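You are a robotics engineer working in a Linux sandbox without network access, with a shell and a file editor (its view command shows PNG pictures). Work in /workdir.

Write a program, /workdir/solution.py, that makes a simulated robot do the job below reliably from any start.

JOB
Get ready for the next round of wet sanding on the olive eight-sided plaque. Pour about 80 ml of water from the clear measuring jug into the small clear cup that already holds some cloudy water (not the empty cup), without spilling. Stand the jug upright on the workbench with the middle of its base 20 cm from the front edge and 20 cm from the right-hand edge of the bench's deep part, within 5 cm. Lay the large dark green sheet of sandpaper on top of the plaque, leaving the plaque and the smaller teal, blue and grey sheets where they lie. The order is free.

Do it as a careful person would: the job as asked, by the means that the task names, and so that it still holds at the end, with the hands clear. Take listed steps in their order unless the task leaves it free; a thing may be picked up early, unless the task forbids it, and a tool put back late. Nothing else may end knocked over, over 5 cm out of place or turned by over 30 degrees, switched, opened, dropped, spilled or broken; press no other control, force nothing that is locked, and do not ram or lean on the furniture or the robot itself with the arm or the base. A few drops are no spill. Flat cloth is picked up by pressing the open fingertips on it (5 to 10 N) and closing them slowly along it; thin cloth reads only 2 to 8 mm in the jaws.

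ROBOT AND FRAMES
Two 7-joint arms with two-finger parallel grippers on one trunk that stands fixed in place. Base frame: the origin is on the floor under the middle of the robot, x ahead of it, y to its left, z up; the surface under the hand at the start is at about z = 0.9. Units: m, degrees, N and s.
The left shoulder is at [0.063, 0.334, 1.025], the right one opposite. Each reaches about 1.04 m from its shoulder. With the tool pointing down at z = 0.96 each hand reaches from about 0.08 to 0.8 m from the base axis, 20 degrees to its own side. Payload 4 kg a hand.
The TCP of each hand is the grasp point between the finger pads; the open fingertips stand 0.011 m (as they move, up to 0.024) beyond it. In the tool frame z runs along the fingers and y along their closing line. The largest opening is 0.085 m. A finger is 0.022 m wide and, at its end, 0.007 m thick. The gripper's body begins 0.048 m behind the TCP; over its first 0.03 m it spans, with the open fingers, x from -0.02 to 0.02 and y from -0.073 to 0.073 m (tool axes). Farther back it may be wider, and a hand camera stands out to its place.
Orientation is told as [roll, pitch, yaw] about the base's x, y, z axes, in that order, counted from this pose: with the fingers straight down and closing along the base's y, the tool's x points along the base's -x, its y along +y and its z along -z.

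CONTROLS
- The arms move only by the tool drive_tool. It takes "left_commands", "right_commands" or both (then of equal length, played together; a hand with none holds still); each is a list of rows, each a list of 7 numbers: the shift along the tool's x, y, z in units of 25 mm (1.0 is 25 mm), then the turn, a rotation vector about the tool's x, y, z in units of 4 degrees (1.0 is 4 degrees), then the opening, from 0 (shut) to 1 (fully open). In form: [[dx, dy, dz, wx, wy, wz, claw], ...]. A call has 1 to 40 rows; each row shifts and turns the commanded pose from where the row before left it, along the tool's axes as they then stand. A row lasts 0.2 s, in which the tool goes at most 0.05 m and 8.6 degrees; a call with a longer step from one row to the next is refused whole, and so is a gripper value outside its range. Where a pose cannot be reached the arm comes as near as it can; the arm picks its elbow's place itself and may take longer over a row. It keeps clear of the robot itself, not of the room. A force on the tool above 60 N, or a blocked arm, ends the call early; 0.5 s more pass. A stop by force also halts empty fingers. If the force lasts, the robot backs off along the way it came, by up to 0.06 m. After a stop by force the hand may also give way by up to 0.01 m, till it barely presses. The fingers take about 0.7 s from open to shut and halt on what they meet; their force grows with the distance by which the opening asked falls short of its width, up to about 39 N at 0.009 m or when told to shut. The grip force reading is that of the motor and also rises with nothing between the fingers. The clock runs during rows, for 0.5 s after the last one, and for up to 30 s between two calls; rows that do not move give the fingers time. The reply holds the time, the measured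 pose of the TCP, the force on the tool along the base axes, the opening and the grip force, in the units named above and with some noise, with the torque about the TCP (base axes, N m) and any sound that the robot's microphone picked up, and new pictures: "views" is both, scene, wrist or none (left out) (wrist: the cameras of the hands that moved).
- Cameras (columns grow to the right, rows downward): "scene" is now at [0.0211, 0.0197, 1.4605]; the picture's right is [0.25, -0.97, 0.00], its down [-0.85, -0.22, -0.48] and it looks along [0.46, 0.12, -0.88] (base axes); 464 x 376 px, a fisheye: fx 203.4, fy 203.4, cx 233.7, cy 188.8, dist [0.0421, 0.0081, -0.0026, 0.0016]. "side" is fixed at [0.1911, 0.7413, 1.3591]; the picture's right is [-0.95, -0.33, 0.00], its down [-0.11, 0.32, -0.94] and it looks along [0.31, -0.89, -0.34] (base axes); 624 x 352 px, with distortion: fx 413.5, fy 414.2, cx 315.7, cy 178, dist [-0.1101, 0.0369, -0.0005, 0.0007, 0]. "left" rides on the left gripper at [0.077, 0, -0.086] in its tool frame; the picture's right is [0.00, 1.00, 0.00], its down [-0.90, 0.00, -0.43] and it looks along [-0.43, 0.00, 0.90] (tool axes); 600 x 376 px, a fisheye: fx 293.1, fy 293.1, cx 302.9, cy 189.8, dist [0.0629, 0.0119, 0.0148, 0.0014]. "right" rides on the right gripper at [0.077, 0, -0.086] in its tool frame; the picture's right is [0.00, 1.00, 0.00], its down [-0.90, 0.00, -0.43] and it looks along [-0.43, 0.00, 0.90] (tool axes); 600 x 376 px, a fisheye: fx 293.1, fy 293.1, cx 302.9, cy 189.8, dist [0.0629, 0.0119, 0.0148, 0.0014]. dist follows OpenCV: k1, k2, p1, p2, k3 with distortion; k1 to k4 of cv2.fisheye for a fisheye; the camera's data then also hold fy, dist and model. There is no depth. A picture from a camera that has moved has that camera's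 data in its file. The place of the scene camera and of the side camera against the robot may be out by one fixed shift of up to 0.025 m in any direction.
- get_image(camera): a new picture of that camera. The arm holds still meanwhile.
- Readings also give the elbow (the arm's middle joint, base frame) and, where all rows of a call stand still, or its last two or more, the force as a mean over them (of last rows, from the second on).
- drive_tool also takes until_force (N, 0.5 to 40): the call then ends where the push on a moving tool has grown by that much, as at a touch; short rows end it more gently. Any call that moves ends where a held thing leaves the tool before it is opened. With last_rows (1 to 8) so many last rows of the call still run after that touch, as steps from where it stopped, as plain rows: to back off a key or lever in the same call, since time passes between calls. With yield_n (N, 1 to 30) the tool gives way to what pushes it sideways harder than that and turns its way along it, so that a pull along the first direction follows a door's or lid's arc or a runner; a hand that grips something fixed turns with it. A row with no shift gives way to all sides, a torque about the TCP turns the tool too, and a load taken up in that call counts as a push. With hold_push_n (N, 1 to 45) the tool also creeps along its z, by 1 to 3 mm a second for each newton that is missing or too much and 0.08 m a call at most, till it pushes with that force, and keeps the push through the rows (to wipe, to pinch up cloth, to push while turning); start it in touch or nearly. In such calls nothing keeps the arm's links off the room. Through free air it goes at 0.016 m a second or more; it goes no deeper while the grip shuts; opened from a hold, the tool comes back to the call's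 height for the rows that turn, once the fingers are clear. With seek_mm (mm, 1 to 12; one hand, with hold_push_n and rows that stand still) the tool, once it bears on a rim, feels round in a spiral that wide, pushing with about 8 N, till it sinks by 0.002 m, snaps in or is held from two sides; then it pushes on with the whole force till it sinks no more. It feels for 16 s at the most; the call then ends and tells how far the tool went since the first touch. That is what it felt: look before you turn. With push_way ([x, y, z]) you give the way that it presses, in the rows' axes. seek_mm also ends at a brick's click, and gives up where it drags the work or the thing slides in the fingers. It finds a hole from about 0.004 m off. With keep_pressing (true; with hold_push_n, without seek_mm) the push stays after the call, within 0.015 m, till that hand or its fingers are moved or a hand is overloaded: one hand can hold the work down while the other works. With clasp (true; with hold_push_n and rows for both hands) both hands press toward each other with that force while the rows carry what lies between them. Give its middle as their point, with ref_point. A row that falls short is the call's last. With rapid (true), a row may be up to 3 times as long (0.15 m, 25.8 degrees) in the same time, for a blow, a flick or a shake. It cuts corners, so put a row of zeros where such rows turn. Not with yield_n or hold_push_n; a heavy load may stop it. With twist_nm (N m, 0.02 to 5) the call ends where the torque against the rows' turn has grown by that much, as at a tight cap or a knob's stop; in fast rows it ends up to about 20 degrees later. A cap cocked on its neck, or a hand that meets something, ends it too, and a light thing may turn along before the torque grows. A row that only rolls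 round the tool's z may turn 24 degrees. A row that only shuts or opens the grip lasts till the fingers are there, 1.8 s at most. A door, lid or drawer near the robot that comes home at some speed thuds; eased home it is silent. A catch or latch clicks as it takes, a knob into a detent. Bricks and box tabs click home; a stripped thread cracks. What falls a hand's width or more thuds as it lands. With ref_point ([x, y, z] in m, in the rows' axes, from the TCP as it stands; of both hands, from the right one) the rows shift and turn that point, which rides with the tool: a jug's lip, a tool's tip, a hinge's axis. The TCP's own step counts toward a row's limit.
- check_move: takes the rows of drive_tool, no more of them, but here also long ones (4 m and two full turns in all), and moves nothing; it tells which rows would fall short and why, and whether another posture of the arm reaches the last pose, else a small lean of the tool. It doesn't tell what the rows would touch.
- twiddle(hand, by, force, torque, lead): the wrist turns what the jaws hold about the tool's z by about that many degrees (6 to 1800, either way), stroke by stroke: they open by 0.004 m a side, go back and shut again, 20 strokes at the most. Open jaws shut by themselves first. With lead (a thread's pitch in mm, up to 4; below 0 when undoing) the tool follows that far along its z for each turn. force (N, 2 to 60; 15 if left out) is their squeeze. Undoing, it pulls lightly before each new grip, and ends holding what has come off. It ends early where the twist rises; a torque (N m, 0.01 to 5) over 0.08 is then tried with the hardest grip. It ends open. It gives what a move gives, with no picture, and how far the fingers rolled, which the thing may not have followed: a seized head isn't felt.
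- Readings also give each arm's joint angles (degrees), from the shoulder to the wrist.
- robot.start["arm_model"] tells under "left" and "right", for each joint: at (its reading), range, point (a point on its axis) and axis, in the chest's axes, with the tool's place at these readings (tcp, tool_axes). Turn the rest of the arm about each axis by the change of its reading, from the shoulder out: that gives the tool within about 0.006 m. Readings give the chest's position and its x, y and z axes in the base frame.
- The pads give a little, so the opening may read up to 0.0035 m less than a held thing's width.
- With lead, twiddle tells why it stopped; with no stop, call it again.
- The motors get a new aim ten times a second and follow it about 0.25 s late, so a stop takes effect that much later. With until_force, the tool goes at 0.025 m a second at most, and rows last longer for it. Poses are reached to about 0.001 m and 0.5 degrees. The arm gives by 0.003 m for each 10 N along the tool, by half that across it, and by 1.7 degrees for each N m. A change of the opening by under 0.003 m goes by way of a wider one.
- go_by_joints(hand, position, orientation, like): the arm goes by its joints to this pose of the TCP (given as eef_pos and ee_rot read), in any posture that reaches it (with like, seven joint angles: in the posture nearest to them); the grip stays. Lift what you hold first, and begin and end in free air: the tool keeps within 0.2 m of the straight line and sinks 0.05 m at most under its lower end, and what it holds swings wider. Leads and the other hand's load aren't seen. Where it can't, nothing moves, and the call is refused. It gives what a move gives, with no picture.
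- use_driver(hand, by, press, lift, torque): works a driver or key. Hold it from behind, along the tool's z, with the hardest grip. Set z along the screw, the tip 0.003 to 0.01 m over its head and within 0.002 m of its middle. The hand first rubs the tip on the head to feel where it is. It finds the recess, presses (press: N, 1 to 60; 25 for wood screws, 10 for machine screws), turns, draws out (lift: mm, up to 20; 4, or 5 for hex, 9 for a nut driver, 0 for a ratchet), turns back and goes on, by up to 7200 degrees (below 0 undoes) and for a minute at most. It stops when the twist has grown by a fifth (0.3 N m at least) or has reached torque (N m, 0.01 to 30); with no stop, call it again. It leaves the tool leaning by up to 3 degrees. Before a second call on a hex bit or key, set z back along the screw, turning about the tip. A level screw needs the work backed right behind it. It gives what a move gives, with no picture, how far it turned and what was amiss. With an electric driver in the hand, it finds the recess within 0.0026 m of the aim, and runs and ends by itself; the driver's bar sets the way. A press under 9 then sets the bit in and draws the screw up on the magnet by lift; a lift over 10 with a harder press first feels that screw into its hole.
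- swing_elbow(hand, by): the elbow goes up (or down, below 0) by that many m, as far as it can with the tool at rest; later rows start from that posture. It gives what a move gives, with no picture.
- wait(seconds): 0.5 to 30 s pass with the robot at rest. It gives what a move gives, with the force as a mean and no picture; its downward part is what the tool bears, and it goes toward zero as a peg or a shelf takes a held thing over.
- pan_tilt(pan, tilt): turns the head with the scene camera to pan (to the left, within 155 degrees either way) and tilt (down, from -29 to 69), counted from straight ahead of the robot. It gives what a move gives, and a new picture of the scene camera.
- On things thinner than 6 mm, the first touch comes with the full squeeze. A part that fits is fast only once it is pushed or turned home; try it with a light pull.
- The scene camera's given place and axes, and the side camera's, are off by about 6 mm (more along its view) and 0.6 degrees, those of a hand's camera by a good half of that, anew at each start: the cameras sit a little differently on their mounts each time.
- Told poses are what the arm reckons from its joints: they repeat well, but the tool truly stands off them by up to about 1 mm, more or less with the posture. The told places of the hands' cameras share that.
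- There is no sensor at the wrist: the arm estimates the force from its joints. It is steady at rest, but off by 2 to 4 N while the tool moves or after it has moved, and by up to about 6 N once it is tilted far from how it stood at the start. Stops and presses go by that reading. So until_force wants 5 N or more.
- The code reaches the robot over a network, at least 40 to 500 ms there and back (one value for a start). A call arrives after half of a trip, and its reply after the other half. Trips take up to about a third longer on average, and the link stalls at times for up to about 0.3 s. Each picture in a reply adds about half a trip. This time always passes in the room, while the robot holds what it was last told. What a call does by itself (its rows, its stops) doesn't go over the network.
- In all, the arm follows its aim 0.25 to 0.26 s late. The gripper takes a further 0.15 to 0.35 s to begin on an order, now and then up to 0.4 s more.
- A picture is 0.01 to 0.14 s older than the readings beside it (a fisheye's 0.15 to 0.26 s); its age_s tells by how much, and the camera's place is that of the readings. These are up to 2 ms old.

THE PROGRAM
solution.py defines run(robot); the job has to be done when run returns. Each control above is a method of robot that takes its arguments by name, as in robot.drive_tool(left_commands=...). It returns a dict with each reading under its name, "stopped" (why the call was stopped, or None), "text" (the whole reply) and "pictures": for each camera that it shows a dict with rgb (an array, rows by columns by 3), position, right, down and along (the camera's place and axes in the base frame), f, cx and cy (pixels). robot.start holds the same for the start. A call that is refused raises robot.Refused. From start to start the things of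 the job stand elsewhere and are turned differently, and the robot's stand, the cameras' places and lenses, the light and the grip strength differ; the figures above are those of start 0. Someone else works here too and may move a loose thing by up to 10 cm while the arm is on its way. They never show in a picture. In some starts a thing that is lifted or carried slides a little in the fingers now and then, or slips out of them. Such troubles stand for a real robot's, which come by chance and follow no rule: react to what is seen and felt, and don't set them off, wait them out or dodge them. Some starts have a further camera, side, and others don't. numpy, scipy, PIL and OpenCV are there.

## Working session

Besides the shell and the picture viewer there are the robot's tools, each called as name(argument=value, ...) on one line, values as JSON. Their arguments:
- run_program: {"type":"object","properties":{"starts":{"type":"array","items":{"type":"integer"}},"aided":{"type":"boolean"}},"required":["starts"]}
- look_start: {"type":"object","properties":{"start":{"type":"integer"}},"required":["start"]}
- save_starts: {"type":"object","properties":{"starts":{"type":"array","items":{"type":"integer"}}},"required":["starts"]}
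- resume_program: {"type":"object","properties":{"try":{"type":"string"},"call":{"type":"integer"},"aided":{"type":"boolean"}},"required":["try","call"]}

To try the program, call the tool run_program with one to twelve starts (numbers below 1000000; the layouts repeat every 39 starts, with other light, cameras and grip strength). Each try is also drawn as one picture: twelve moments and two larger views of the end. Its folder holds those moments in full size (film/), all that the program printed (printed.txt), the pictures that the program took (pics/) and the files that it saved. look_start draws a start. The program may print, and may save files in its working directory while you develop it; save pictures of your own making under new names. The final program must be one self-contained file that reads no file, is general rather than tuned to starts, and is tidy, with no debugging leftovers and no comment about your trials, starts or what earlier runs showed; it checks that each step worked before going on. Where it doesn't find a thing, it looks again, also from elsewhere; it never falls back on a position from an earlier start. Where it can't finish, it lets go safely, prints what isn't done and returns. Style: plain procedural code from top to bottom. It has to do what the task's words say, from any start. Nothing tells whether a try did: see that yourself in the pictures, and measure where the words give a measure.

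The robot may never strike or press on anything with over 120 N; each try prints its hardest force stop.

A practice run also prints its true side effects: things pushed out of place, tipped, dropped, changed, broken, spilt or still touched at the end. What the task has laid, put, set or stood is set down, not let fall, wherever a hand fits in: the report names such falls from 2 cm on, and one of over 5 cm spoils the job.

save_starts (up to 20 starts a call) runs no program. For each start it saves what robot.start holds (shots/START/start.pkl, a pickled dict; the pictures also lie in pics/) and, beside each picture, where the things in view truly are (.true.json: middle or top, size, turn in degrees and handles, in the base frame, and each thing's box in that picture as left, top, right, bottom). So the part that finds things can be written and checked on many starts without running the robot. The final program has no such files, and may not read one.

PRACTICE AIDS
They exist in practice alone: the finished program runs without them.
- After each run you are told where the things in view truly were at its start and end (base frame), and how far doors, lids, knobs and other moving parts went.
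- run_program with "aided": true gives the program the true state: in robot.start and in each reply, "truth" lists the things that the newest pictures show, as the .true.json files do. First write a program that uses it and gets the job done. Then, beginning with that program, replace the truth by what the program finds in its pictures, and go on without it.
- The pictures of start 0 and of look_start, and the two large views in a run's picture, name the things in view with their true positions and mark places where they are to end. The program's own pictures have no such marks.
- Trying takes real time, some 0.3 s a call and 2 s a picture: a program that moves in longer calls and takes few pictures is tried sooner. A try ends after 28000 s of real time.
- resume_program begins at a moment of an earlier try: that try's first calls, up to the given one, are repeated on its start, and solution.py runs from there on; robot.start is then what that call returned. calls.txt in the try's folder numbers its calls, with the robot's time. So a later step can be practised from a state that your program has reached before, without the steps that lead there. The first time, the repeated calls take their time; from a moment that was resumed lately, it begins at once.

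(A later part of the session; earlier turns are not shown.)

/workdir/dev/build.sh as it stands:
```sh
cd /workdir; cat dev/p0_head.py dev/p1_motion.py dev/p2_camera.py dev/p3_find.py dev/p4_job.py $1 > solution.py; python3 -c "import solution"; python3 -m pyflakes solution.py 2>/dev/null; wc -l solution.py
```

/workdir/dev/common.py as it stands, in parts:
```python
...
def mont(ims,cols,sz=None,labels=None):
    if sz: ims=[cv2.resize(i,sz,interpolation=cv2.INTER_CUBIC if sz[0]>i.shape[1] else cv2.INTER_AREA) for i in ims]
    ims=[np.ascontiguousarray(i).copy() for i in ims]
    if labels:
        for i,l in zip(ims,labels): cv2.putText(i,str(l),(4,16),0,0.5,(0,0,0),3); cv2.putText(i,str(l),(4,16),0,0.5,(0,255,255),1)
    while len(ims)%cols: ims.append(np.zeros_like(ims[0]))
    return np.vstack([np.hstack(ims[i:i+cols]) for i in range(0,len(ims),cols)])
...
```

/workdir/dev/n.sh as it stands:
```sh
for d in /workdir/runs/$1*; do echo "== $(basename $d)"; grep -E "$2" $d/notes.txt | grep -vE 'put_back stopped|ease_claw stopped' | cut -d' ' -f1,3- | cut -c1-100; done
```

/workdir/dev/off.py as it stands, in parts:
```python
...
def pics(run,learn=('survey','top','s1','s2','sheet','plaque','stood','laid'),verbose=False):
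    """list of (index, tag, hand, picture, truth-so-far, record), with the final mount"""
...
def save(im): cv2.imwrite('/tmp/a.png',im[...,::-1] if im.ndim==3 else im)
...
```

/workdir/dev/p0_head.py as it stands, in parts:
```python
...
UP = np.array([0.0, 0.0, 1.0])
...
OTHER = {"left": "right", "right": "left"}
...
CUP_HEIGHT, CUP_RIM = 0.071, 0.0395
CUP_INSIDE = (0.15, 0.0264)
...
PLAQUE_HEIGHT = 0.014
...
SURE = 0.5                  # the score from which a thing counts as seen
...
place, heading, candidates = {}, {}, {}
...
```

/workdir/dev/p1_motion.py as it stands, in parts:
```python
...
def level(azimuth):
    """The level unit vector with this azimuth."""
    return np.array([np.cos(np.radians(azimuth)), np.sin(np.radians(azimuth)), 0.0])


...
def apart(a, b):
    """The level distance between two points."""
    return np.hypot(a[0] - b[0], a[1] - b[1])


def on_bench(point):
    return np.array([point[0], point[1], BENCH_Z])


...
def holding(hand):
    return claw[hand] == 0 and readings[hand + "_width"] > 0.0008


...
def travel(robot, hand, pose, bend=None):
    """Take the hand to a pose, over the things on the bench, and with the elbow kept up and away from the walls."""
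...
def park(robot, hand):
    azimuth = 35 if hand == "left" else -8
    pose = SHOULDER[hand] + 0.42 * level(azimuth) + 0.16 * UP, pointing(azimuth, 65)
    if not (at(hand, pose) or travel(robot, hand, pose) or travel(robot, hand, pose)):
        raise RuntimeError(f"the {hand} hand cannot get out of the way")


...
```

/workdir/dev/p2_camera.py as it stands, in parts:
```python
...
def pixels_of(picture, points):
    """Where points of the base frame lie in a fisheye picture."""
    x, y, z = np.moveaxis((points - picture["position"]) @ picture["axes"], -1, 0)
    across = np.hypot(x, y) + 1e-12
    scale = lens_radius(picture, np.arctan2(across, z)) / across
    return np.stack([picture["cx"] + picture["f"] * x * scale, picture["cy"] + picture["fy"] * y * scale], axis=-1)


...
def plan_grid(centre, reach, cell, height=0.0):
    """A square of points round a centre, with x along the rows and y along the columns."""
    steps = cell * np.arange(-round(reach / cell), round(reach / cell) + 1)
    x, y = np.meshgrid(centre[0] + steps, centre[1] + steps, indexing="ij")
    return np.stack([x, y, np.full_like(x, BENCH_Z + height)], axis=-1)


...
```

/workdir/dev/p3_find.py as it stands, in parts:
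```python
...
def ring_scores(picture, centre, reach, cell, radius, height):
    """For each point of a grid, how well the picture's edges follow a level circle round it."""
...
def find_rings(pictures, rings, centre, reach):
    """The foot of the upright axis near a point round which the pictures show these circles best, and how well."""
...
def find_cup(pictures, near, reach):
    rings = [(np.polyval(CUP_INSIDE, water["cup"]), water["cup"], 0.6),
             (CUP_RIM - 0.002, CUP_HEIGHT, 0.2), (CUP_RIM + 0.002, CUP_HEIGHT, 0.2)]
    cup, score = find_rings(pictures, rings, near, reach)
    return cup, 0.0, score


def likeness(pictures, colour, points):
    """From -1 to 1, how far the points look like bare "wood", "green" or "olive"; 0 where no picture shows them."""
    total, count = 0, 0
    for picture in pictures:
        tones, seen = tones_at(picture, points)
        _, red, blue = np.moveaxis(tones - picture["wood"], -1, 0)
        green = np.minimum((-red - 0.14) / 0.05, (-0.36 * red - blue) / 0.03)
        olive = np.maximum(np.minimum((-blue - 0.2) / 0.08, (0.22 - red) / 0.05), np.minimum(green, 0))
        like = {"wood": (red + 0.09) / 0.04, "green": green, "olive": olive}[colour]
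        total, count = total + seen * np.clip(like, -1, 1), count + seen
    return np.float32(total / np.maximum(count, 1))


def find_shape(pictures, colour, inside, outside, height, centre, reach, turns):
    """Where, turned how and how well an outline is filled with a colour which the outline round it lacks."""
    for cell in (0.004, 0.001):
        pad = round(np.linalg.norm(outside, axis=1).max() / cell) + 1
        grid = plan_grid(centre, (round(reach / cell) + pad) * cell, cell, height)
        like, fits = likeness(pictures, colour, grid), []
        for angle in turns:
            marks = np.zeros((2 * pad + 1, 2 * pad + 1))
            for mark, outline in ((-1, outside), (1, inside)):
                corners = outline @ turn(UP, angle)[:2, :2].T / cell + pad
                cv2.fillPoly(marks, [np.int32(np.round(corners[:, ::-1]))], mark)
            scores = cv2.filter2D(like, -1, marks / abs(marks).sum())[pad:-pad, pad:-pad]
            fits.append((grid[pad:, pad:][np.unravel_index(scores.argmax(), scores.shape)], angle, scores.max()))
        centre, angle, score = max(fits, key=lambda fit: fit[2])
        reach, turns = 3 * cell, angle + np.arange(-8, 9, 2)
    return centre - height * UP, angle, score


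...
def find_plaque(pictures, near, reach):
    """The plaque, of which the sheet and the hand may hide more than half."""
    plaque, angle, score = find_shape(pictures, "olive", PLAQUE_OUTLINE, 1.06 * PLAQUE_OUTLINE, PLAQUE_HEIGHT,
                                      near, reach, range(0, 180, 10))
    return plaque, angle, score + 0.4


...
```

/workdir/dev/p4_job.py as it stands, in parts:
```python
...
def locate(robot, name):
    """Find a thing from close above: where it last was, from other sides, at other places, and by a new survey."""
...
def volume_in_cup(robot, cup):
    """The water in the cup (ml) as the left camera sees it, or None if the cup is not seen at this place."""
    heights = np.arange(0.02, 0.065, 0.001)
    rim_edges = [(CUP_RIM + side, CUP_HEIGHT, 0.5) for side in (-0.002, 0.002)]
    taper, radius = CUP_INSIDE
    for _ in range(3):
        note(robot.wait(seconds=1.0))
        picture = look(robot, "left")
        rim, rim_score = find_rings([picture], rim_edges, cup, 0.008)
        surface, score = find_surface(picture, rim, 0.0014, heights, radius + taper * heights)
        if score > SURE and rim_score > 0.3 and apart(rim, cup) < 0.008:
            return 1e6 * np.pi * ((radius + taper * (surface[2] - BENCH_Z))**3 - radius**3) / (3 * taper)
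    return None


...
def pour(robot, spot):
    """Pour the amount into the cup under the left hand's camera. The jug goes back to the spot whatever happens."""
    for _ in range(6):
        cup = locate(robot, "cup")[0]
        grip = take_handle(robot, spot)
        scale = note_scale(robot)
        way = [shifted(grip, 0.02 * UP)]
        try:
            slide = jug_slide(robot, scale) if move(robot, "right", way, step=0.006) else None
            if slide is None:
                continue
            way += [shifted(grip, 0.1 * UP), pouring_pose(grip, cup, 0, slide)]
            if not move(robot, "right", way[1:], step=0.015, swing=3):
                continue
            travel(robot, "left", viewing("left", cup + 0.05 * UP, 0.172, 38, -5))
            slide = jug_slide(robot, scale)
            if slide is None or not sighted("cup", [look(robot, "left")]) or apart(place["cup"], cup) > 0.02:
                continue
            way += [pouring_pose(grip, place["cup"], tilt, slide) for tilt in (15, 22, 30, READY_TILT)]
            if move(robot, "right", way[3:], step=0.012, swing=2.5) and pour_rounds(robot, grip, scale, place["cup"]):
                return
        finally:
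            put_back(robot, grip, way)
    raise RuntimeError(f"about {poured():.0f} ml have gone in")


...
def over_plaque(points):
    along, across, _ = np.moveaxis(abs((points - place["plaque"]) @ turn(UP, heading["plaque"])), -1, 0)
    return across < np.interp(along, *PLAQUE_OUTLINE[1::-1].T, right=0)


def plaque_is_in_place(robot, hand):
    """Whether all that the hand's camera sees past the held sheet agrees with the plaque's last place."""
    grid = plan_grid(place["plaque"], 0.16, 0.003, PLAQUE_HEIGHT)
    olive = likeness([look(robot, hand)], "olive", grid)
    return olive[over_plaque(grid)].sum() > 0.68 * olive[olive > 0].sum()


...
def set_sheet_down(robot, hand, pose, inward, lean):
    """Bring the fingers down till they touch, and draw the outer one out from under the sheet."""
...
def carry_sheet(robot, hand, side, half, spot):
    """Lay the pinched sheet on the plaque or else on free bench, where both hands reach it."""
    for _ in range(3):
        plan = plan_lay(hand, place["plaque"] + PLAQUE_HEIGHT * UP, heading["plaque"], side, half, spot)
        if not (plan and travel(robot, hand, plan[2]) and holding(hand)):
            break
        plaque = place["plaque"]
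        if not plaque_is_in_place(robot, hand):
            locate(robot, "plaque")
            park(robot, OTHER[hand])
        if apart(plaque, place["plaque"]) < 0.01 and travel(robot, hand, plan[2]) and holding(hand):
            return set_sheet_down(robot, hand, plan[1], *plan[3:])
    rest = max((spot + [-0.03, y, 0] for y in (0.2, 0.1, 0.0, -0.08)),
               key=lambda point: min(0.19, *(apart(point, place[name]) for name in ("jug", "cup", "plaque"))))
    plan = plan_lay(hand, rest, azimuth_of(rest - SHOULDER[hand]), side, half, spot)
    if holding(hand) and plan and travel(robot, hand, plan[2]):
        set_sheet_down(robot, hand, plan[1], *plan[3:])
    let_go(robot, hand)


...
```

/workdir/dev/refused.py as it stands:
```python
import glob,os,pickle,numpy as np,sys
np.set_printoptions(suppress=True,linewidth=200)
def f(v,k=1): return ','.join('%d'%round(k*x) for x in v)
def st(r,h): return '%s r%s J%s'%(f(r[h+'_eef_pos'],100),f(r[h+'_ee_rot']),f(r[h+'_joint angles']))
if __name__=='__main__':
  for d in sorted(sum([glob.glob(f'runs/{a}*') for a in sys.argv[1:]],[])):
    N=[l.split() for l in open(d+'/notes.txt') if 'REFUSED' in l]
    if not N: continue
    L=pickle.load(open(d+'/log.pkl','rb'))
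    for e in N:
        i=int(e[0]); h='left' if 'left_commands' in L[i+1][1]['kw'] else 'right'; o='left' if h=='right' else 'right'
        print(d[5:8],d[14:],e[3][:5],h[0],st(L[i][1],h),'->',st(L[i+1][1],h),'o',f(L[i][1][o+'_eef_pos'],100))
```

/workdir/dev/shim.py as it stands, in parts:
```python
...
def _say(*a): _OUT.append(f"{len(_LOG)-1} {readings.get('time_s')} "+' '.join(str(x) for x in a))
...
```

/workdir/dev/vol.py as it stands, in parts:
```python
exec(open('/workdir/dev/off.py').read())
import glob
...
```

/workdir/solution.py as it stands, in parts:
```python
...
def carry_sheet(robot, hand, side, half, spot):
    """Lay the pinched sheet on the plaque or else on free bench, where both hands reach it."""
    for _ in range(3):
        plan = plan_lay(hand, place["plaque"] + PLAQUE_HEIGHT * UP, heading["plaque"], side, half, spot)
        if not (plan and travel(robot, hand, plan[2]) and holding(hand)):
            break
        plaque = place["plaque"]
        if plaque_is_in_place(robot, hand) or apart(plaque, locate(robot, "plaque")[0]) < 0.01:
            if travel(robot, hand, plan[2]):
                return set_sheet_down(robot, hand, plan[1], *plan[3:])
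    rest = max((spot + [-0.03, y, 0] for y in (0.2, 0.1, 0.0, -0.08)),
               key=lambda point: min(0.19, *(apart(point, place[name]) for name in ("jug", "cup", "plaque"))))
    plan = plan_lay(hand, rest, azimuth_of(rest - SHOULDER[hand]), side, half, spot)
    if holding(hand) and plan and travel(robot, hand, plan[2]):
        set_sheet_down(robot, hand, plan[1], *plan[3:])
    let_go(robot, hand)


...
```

View /tmp/a.png

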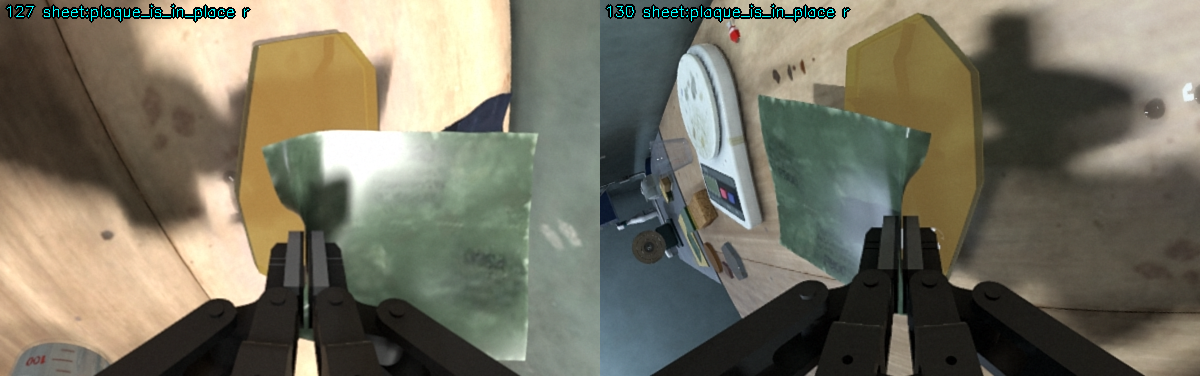

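```bash
cd /workdir && python3 - <<'E'
def rep(f,a,b,n=1):
    s=open('dev/'+f).read(); assert s.count(a)==n,(f,a,s.count(a)); open('dev/'+f,'w').write(s.replace(a,b))
rep('p4_job.py','''        if plaque_is_in_place(robot, hand) or apart(plaque, locate(robot, "plaque")[0]) < 0.01:
            if travel(robot, hand, plan[2]):
                return set_sheet_down(robot, hand, plan[1], *plan[3:])
''','''        if not plaque_is_in_place(robot, hand):
            locate(robot, "plaque")
            park(robot, OTHER[hand])
        if apart(plaque, place["plaque"]) < 0.01 and travel(robot, hand, plan[2]) and holding(hand):
            return set_sheet_down(robot, hand, plan[1], *plan[3:])
''')
E
cat > /tmp/p1.py <<'E'
exec(open('/workdir/dev/off.py').read())
import glob,collections,inspect
src=open('/workdir/dev/p3_find.py').read(); src=src[src.index('def likeness'):src.index('def find_shape')]
old=likeness
exec(src.replace('np.minimum(green, 0))','np.minimum(-(red + 0.09) / 0.04, 0))')); new=likeness
R=collections.defaultdict(list); F=collections.defaultdict(list)
for d in sorted(glob.glob('/workdir/runs/019*')+glob.glob('/workdir/runs/02[23]*')):
    run=os.path.basename(d); P={o[0]:o for o in pics(run)}; seen=[]
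    for l in open(d+'/notes.txt'):
        e=l.split()
        if e[2:4]==['see','plaque']: seen.append((int(e[0]),on_bench([float(x)/1000 for x in e[4].split(',')]),float(e[5][:-1])))
    for nm,likeness in(('old',old),('new',new)):
        for i,c,a in (seen[0],seen[-1]):
            x,an,s=find_plaque([P[i][3]],c,0.14); F[nm,i==seen[0][0]].append((s,1000*apart(x,seen[0][1]),run[9:]))
        for i,tag,h,p,T,r in P.values():
            if tag!='plaque_is_in_place': continue
            _,c,a=[s for s in seen if s[0]<i][-1]
            for dist in (0,0.03,0.045,0.06,0.1):
                for az in (range(0,360,45) if dist else [0]):
                    place['plaque']=c+dist*level(az); heading['plaque']=a
                    grid = plan_grid(place["plaque"], 0.16, 0.003, PLAQUE_HEIGHT); olive = likeness([p], "olive", grid)
                    R[nm,dist].append(olive[over_plaque(grid)].sum()/olive[olive > 0].sum())
for k,v in R.items(): print(k,np.sort(v)[:6].round(2) if k[1]==0 else ['%.2f'%np.mean(np.array(v)>t) for t in(0.68,0.75,0.8)])
for k,v in F.items(): print(k,'low',['%.2f %s'%(x[0],x[2]) for x in sorted(v)[:3]],'off',sorted(round(x[1]) for x in v)[-4:])
E
time python3 /tmp/p1.py
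```

```text
('old', 0) [0.52 0.66 0.7  0.81 0.84 0.84]
('old', 0.03) ['0.01', '0.00', '0.00']
('old', 0.045) ['0.00', '0.00', '0.00']
('old', 0.06) ['0.00', '0.00', '0.00']
('old', 0.1) ['0.00', '0.00', '0.00']
('new', 0) [0.82 0.84 0.87 0.87 0.87 0.88]
('new', 0.03) ['0.03', '0.02', '0.00']
('new', 0.045) ['0.02', '0.00', '0.00']
('new', 0.06) ['0.00', '0.00', '0.00']
('new', 0.1) ['0.00', '0.00', '0.00']
('old', True) low ['1.26 1175', '1.26 144', '1.26 3145'] off [0, 1, 1, 1]
('old', False) low ['0.65 125', '0.65 1962', '0.65 130'] off [3, 4, 4, 5]
('new', True) low ['1.24 1175', '1.25 144', '1.26 3145'] off [1, 1, 1, 1]
('new', False) low ['0.64 144', '0.65 120', '0.65 125'] off [4, 4, 4, 5]
real	1m2.881s
user	1m39.319s
sys	0m2.315s
```

```bash
cd /workdir && python3 - <<'E'
def rep(f,a,b,n=1):
    s=open('dev/'+f).read(); assert s.count(a)==n,(f,a,s.count(a)); open('dev/'+f,'w').write(s.replace(a,b))
rep('p3_find.py','''        green = np.minimum((-red - 0.14) / 0.05, (-0.36 * red - blue) / 0.03)
        olive = np.maximum(np.minimum((-blue - 0.2) / 0.08, (0.22 - red) / 0.05), np.minimum(green, 0))
        like = {"wood": (red + 0.09) / 0.04, "green"''','''        wood = (red + 0.09) / 0.04
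        green = np.minimum((-red - 0.14) / 0.05, (-0.36 * red - blue) / 0.03)
        olive = np.maximum(np.minimum((-blue - 0.2) / 0.08, (0.22 - red) / 0.05), np.minimum(-wood, 0))
        like = {"wood": wood, "green"''')
rep('p4_job.py','> 0.68 * olive','> 0.75 * olive')
import glob,collections,re
S=collections.defaultdict(list)
for d in sorted(glob.glob('runs/019*')+glob.glob('runs/02[23]*')):
    for l in open(d+'/notes.txt'):
        e=l.split()
        if e[2] in('see','!unseen'): S[e[3]].append((float(e[6][1:]),d[14:]))
        if e[2]=='spot': S['spot'].append((float(e[4][1:]),d[14:]))
        if e[2]=='vol': S['vol'].append((float(e[4][1:]),d[14:])); S['volrim'].append((float(e[5][3:]),d[14:]))
for k,v in S.items(): print(k,len(v),sorted(v)[:5])
E
grep -E "see jug" runs/023_start784/notes.txt runs/023_start4710/notes.txt | cut -d: -f2 | tr '\n' ';'
```

```text
spot 35 [(0.7, '3928'), (0.79, '4710'), (0.81, '139'), (0.81, '784'), (0.84, '2750')]
cup 71 [(0.62, '151'), (0.62, '4710'), (0.64, '132'), (0.65, '124'), (0.67, '125')]
jug 149 [(0.78, '125'), (0.78, '4319'), (0.78, '784'), (0.79, '138'), (0.79, '138')]
vol 112 [(0.58, '4710'), (0.67, '151'), (0.68, '132'), (0.71, '153'), (0.71, '2359')]
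volrim 112 [(0.47, '134'), (0.47, '140'), (0.49, '125'), (0.49, '3928'), (0.49, '3928')]
plaque 73 [(0.25, '125'), (0.25, '130'), (0.25, '1962'), (0.26, '120'), (0.26, '155')]
sheet 87 [(0.55, '144'), (0.58, '138'), (0.58, '392'), (0.59, '4319'), (0.62, '118')]
37 112.8 see jug 356,93 160d s0.81 l0.030 ;59 163.6 see jug 477,60 -17d s0.83 l0.115 ;111 273.6 see jug 478,60 -17d s0.83 l0.109 ;177 432.3 see jug 479,60 -17d s0.84 l0.111 ;34 97.4 see jug 349,-83 -80d s0.82 l0.038 ;57 146.3 see jug 429,14 -17d s0.84 l0.109 ;109 248.9 see jug 430,13 -17d s0.84 l0.112 ;147 330.4 see jug 430,14 -17d s0.84 l0.112 ;
```

```bash
cd /workdir && cat > /tmp/c1.py <<'E'
exec(open('/workdir/dev/off.py').read())
ims=[]
for run in ('023_start4710','022_start151','019_start132','023_start1175','022_start135','022_start144'):
    P={o[0]:o for o in pics(run)}; N=[l.split() for l in open(f'/workdir/runs/{run}/notes.txt')]
    cups=[e for e in N if e[2:4]==['see','cup']]; c=on_bench([float(x)/1000 for x in cups[-1][4].split(',')])
    p=[o[3] for o in P.values() if o[1]=='volume_in_cup'][0]
    rim,rs=find_rings([p],[(CUP_RIM + side, CUP_HEIGHT, 0.5) for side in (-0.002, 0.002)],c,0.008)
    hs=np.arange(0.02,0.065,0.001); sc=[ring_scores(p,rim,0.0014,0.0007,np.polyval(CUP_INSIDE,h),h).max() for h in hs]
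    false=max(find_cup([p],c+0.09*level(a),0.05)[2] for a in range(0,360,45))
    print(run[9:],[e[6] for e in cups],'false %.2f'%false,'rim-c',(1000*(rim-c)[:2]).round(1),' '.join('%d'%(100*s) for s in sc[:22]),'max beyond',round(max(sc[14:]),2))
    u,v=np.int32(pixels_of(p,c+0.04*UP)); ims.append(p['rgb'][v-70:v+60,u-65:u+65])
    if run[-3:]=='144':
        e=min((e for e in N if e[2:4]==['see','sheet']),key=lambda e:e[6]); q=P[int(e[0])][3]; u,v=np.int32(pixels_of(q,on_bench([float(x)/1000 for x in e[4].split(',')]))); ims[-1]=q['rgb'][v-100:v+100,u-100:u+100]
save(mont(ims,6,(260,260)))
E
python3 /tmp/c1.py
```

```text
4710 ['s0.83', 's0.62'] false 0.40 rim-c [0. 0.] 30 36 43 52 56 57 56 55 54 45 34 22 11 4 3 4 7 8 9 10 9 10 max beyond 0.32
151 ['s0.84', 's0.62'] false 0.25 rim-c [-0.7  0. ] 30 36 43 52 62 67 67 65 61 55 43 30 21 12 6 4 3 3 3 4 5 7 max beyond 0.37
132 ['s0.83', 's0.64'] false 0.34 rim-c [-0.7  0.7] 30 37 42 53 65 69 69 68 66 62 49 34 21 9 3 4 4 6 7 8 9 11 max beyond 0.23
1175 ['s0.81', 's0.70'] false 0.40 rim-c [-2.   0.7] 31 37 43 53 65 72 73 73 72 70 64 51 35 20 13 16 17 16 16 16 16 15 max beyond 0.29
135 ['s0.83', 's0.73'] false 0.34 rim-c [-0.7  0. ] 31 39 44 55 69 76 77 77 76 73 64 49 34 23 16 12 9 14 19 21 21 21 max beyond 0.32
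144 ['s0.83', 's0.72'] false 0.38 rim-c [0.7 0. ] 50 56 67 76 80 82 82 82 80 73 59 43 31 22 15 12 12 12 13 13 12 11 max beyond 0.45
```

View /tmp/a.png

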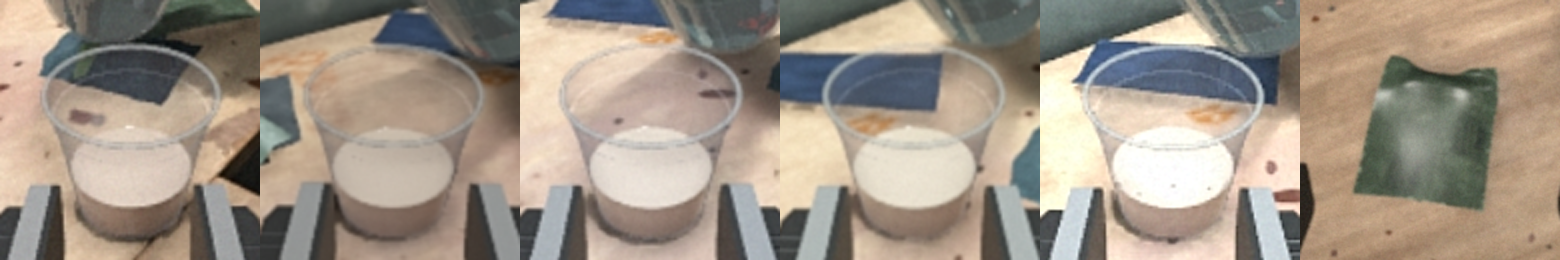

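```bash
cd /workdir && python3 - <<'E'
def rep(f,a,b,n=1):
    s=open('dev/'+f).read()
    if s.count(b)==n and s.count(a)==0: return
    assert s.count(a)==n,(f,a,s.count(a)); open('dev/'+f,'w').write(s.replace(a,b))
rep('p4_job.py','if score > SURE and rim_score > 0.3','if score > 0.4 and rim_score > 0.3')
rep('p4_job.py','''    for _ in range(6):
        cup = locate(robot, "cup")[0]''','''    for turned in 2 * (-5, 5, -15):
        cup = locate(robot, "cup")[0]''')
rep('p4_job.py','0.172, 38, -5))','0.172, 38, turned))')
open('dev/inject2.py','w').write(open('dev/shim.py').read()+'''
_N={'v':0,'p':0}
_vol=volume_in_cup
def volume_in_cup(robot,cup):
    r=_vol(robot,cup); _N['v']+=1
    if _N['v'] in (1,3): _say('!INJECT vol'); return None
    return r
_pl=plaque_is_in_place
def plaque_is_in_place(robot,hand):
    r=_pl(robot,hand); _N['p']+=1
    if _N['p']==1: _say('!INJECT plaque'); return False
    return r
''')
E
grep -n "park(robot, OTHER\[hand\])" dev/p4_job.py; grep -n "0.75 \* olive" dev/p4_job.py; sh dev/build.sh dev/inject2.py
```

```text
11:        park(robot, OTHER[hand])
50:        park(robot, OTHER[hand])
126:        park(robot, OTHER[hand])
405:            park(robot, OTHER[hand])
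431:        park(robot, OTHER[hand])
308:    return olive[over_plaque(grid)].sum() > 0.75 * olive[olive > 0].sum()
1022 solution.py
```

run_program(starts=[1175,1962,134], aided=true)

```text
start 1175: the program ran to its end; ended at 578 s after 240 calls; force stops 0; side effects: none; picture: runs/024_start1175/film.png
truly, at the start (base frame, m): measuring jug middle [0.425, 0.233, 0.962], turned 72.0 degrees; clear plastic water cup middle [0.757, -0.155, 0.936], turned -180.0 degrees; workbench top [0.59, 0.463, 0.9], turned -90.0 degrees; dark green eight-hundred-grit sandpaper middle [0.72, -0.346, 0.902], its own corners [[0.703, -0.264, 0.905], [0.641, -0.374, 0.904], [0.735, -0.424, 0.9], [0.801, -0.313, 0.9]], 100% lying open; green resin and wood plaque middle [0.684, 0.078, 0.907], turned 152.0 degrees
truly, at the end (base frame, m): measuring jug middle [0.448, 0.005, 0.962], turned -23.0 degrees; clear plastic water cup middle [0.757, -0.155, 0.936], turned -180.0 degrees; workbench top [0.59, 0.463, 0.9], turned -90.0 degrees; dark green eight-hundred-grit sandpaper middle [0.682, 0.081, 0.918], its own corners [[0.761, 0.11, 0.919], [0.64, 0.149, 0.923], [0.611, 0.058, 0.919], [0.726, 0.006, 0.915]], 100% lying open; green resin and wood plaque middle [0.684, 0.078, 0.907], turned 153.0 degrees; lid middle [0.727, -0.611, 1.048], turned 98.0 degrees; lid middle [0.78, -0.535, 1.048], turned 98.0 degrees; tub of white pearl powder middle [0.727, -0.611, 1.035], turned 98.0 degrees; lid middle [0.723, -0.609, 1.018], turned 51.0 degrees; tub of cream glow powder middle [0.78, -0.535, 1.035], turned 98.0 degrees; lid middle [0.782, -0.535, 1.018], turned 51.0 degrees; empty clear tub middle [0.723, -0.609, 1.005], turned 51.0 degrees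; dark slate three-twenty-grit sandpaper middle [0.684, -0.25, 0.901], its own corners [[0.636, -0.219, 0.902], [0.661, -0.304, 0.901], [0.733, -0.277, 0.901], [0.705, -0.201, 0.902]], 100% lying open; lid middle [0.725, -0.609, 0.988], turned 4.0 degrees; empty clear tub middle [0.782, -0.535, 1.005], turned 51.0 degrees; lid middle [0.782, -0.536, 0.988], turned 4.0 degrees
truly, parts that move: blue scale tare button slides from 0 (shut) to 2 (open) mm: -0 at the start, -0 to -0 on the way, -0 at the end; pink scale power button slides from 0 (shut) to 2 (open) mm: -0 at the start, -0 to -0 on the way, -0 at the end

start 1962: the program ran to its end; ended at 484 s after 241 calls; force stops 0; side effects: none; picture: runs/024_start1962/film.png
truly, at the start (base frame, m): measuring jug middle [0.513, 0.298, 0.962], turned -6.0 degrees; clear plastic water cup middle [0.804, 0.039, 0.936], turned -138.0 degrees; workbench top [0.64, 0.512, 0.9], turned -90.0 degrees; dark green eight-hundred-grit sandpaper middle [0.769, -0.297, 0.902], its own corners [[0.753, -0.214, 0.905], [0.691, -0.325, 0.904], [0.785, -0.374, 0.9], [0.851, -0.263, 0.9]], 100% lying open; green resin and wood plaque middle [0.658, 0.037, 0.907], turned -178.0 degrees
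truly, at the end (base frame, m): measuring jug middle [0.49, 0.049, 0.962], turned -24.0 degrees; clear plastic water cup middle [0.804, 0.039, 0.936], turned -138.0 degrees; workbench top [0.64, 0.512, 0.9], turned -90.0 degrees; dark green eight-hundred-grit sandpaper middle [0.651, 0.037, 0.918], its own corners [[0.579, 0.08, 0.92], [0.624, -0.038, 0.925], [0.715, -0.006, 0.922], [0.682, 0.118, 0.915]], 100% lying open; green resin and wood plaque middle [0.659, 0.034, 0.907], turned -178.0 degrees; lid middle [0.777, -0.561, 1.048], turned 98.0 degrees; tub of white pearl powder middle [0.777, -0.561, 1.035], turned 98.0 degrees; lid middle [0.773, -0.56, 1.018], turned 51.0 degrees; empty clear tub middle [0.773, -0.56, 1.005], turned 51.0 degrees; lid middle [0.83, -0.486, 1.048], turned 98.0 degrees; lid middle [0.775, -0.559, 0.988], turned 4.0 degrees; tub of cream glow powder middle [0.83, -0.486, 1.035], turned 98.0 degrees; lid middle [0.832, -0.485, 1.018], turned 51.0 degrees; empty clear tub middle [0.775, -0.559, 0.974], turned 4.0 degrees; lid middle [0.775, -0.56, 0.957], turned -43.0 degrees; empty clear tub middle [0.832, -0.485, 1.005], turned 51.0 degrees
truly, parts that move: blue scale tare button slides from 0 (shut) to 2 (open) mm: -0 at the start, -0 to -0 on the way, -0 at the end; pink scale power button slides from 0 (shut) to 2 (open) mm: -0 at the start, -0 to -0 on the way, -0 at the end

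start 134: the program ran to its end; ended at 612 s after 249 calls; force stops 0; side effects: none; picture: runs/024_start134/film.png
truly, at the start (base frame, m): measuring jug middle [0.557, 0.135, 0.962], turned 76.0 degrees; clear plastic water cup middle [0.784, -0.022, 0.936], turned -40.0 degrees; workbench top [0.64, 0.462, 0.9], turned -90.0 degrees; dark green eight-hundred-grit sandpaper middle [0.769, -0.347, 0.902], its own corners [[0.753, -0.264, 0.905], [0.691, -0.375, 0.904], [0.785, -0.424, 0.9], [0.851, -0.313, 0.9]], 100% lying open; green resin and wood plaque middle [0.852, 0.214, 0.907], turned -82.0 degrees
truly, at the end (base frame, m): measuring jug middle [0.488, 0.005, 0.962], turned -21.0 degrees; clear plastic water cup middle [0.784, -0.022, 0.936], turned -40.0 degrees; workbench top [0.64, 0.462, 0.9], turned -90.0 degrees; dark green eight-hundred-grit sandpaper middle [0.848, 0.223, 0.918], its own corners [[0.871, 0.303, 0.92], [0.769, 0.229, 0.927], [0.822, 0.15, 0.917], [0.934, 0.213, 0.915]], 100% lying open; green resin and wood plaque middle [0.852, 0.214, 0.907], turned -82.0 degrees; lid middle [0.777, -0.611, 1.048], turned 98.0 degrees; tub of white pearl powder middle [0.777, -0.611, 1.035], turned 98.0 degrees; lid middle [0.773, -0.61, 1.018], turned 51.0 degrees; lid middle [0.83, -0.536, 1.048], turned 98.0 degrees; dark slate three-twenty-grit sandpaper middle [0.734, -0.25, 0.901], its own corners [[0.687, -0.218, 0.902], [0.71, -0.303, 0.901], [0.782, -0.278, 0.901], [0.756, -0.202, 0.902]], 100% lying open; tub of cream glow powder middle [0.83, -0.536, 1.035], turned 98.0 degrees; empty clear tub middle [0.773, -0.61, 1.005], turned 51.0 degrees; lid middle [0.832, -0.535, 1.018], turned 51.0 degrees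; lid middle [0.775, -0.609, 0.988], turned 4.0 degrees; empty clear tub middle [0.832, -0.535, 1.005], turned 51.0 degrees; empty clear tub middle [0.775, -0.609, 0.974], turned 4.0 degrees
truly, parts that move: blue scale tare button slides from 0 (shut) to 2 (open) mm: -0 at the start, -0 to -0 on the way, -0 at the end; pink scale power button slides from 0 (shut) to 2 (open) mm: -0 at the start, -0 to -0 on the way, -0 at the end
```

```bash
cd /workdir; sh dev/build.sh; sh dev/n.sh 024 '!|pours|laid| vol ' | grep -v 'carry_by_rim stopped'; cat runs/024*/printed.txt; python3 dev/refused.py 024
```

```text
956 solution.py
== 024_start1175
81 vol 67.9 s0.68 rim0.64
81 !INJECT vol
124 vol 67.5 s0.73 rim0.69
130 vol 117.3 s0.85 rim0.66
130 !INJECT vol
173 vol 116.6 s0.86 rim0.67
179 vol 148.7 s0.93 rim0.68
213 !INJECT plaque
228 laid right in 344 lean 25
240 pours [ 67.5 116.6 148.7] = 81.2 cpu 14
== 024_start134
72 !REFUSED pour:travel go_by_joints it found no way there; nothing moved
82 vol 64.2 s0.80 rim0.50
82 !INJECT vol
125 vol 65.6 s0.85 rim0.54
131 vol 110.6 s0.87 rim0.54
131 !INJECT vol
174 vol 112.3 s0.89 rim0.65
180 vol 146.7 s0.92 rim0.65
217 !INJECT plaque
231 laid right in 20 lean 45
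248 pours [ 65.6 112.3 146.7] = 81.1 cpu 16
== 024_start1962
81 vol 67.3 s0.77 rim0.52
81 !INJECT vol
124 vol 67.7 s0.79 rim0.56
130 vol 118.5 s0.87 rim0.51
130 !INJECT vol
173 vol 116.4 s0.89 rim0.42
179 vol 151.2 s0.91 rim0.49
214 !INJECT plaque
229 laid right in 104 lean 25
241 pours [ 67.7 116.4 151.2] = 83.5 cpu 15
024 134 pour: l 41,57,118 r0,25,-145 J-34,-3,2,89,0,69,1 -> 66,6,110 r1,77,150 J148,-47,103,121,-22,-43,60 o 85,-15,108
```

```bash
cd /workdir && sh dev/build.sh && awk 'length>120' solution.py | wc -l; grep -nE "print\(|open\(|pickle|truth|shim|TODO" solution.py; md5sum solution.py; cp solution.py dev/final_v1.py; python3 -c "
print([(s,s%39) for s in [10015,20039,30063,40088,50113,61234,72345,83456,94567,105678,216789,327890]])"; cat runs/023_start392/pics/$(ls runs/023_start392/pics | grep left.json | tail -1) | cut -c1-600
```

```text
956 solution.py
0
941:        print(f"Not done: {what} ({error}).")
6ad704e2868f6140ee0590ba71fc92c0  solution.py
[(10015, 31), (20039, 32), (30063, 33), (40088, 35), (50113, 37), (61234, 4), (72345, 0), (83456, 35), (94567, 31), (105678, 27), (216789, 27), (327890, 17)]
{"position": [0.7817, 0.2704, 1.2153], "right": [-0.0889, -0.9961, 0.0013], "down": [-0.9469, 0.0842, -0.3102], "along": [0.3089, -0.0287, -0.9506], "f": 293.1, "cx": 302.9, "cy": 189.8, "fy": 293.1, "dist": [0.0629, 0.0119, 0.0148, 0.0014], "model": "fisheye", "age_s": 0.253}
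```

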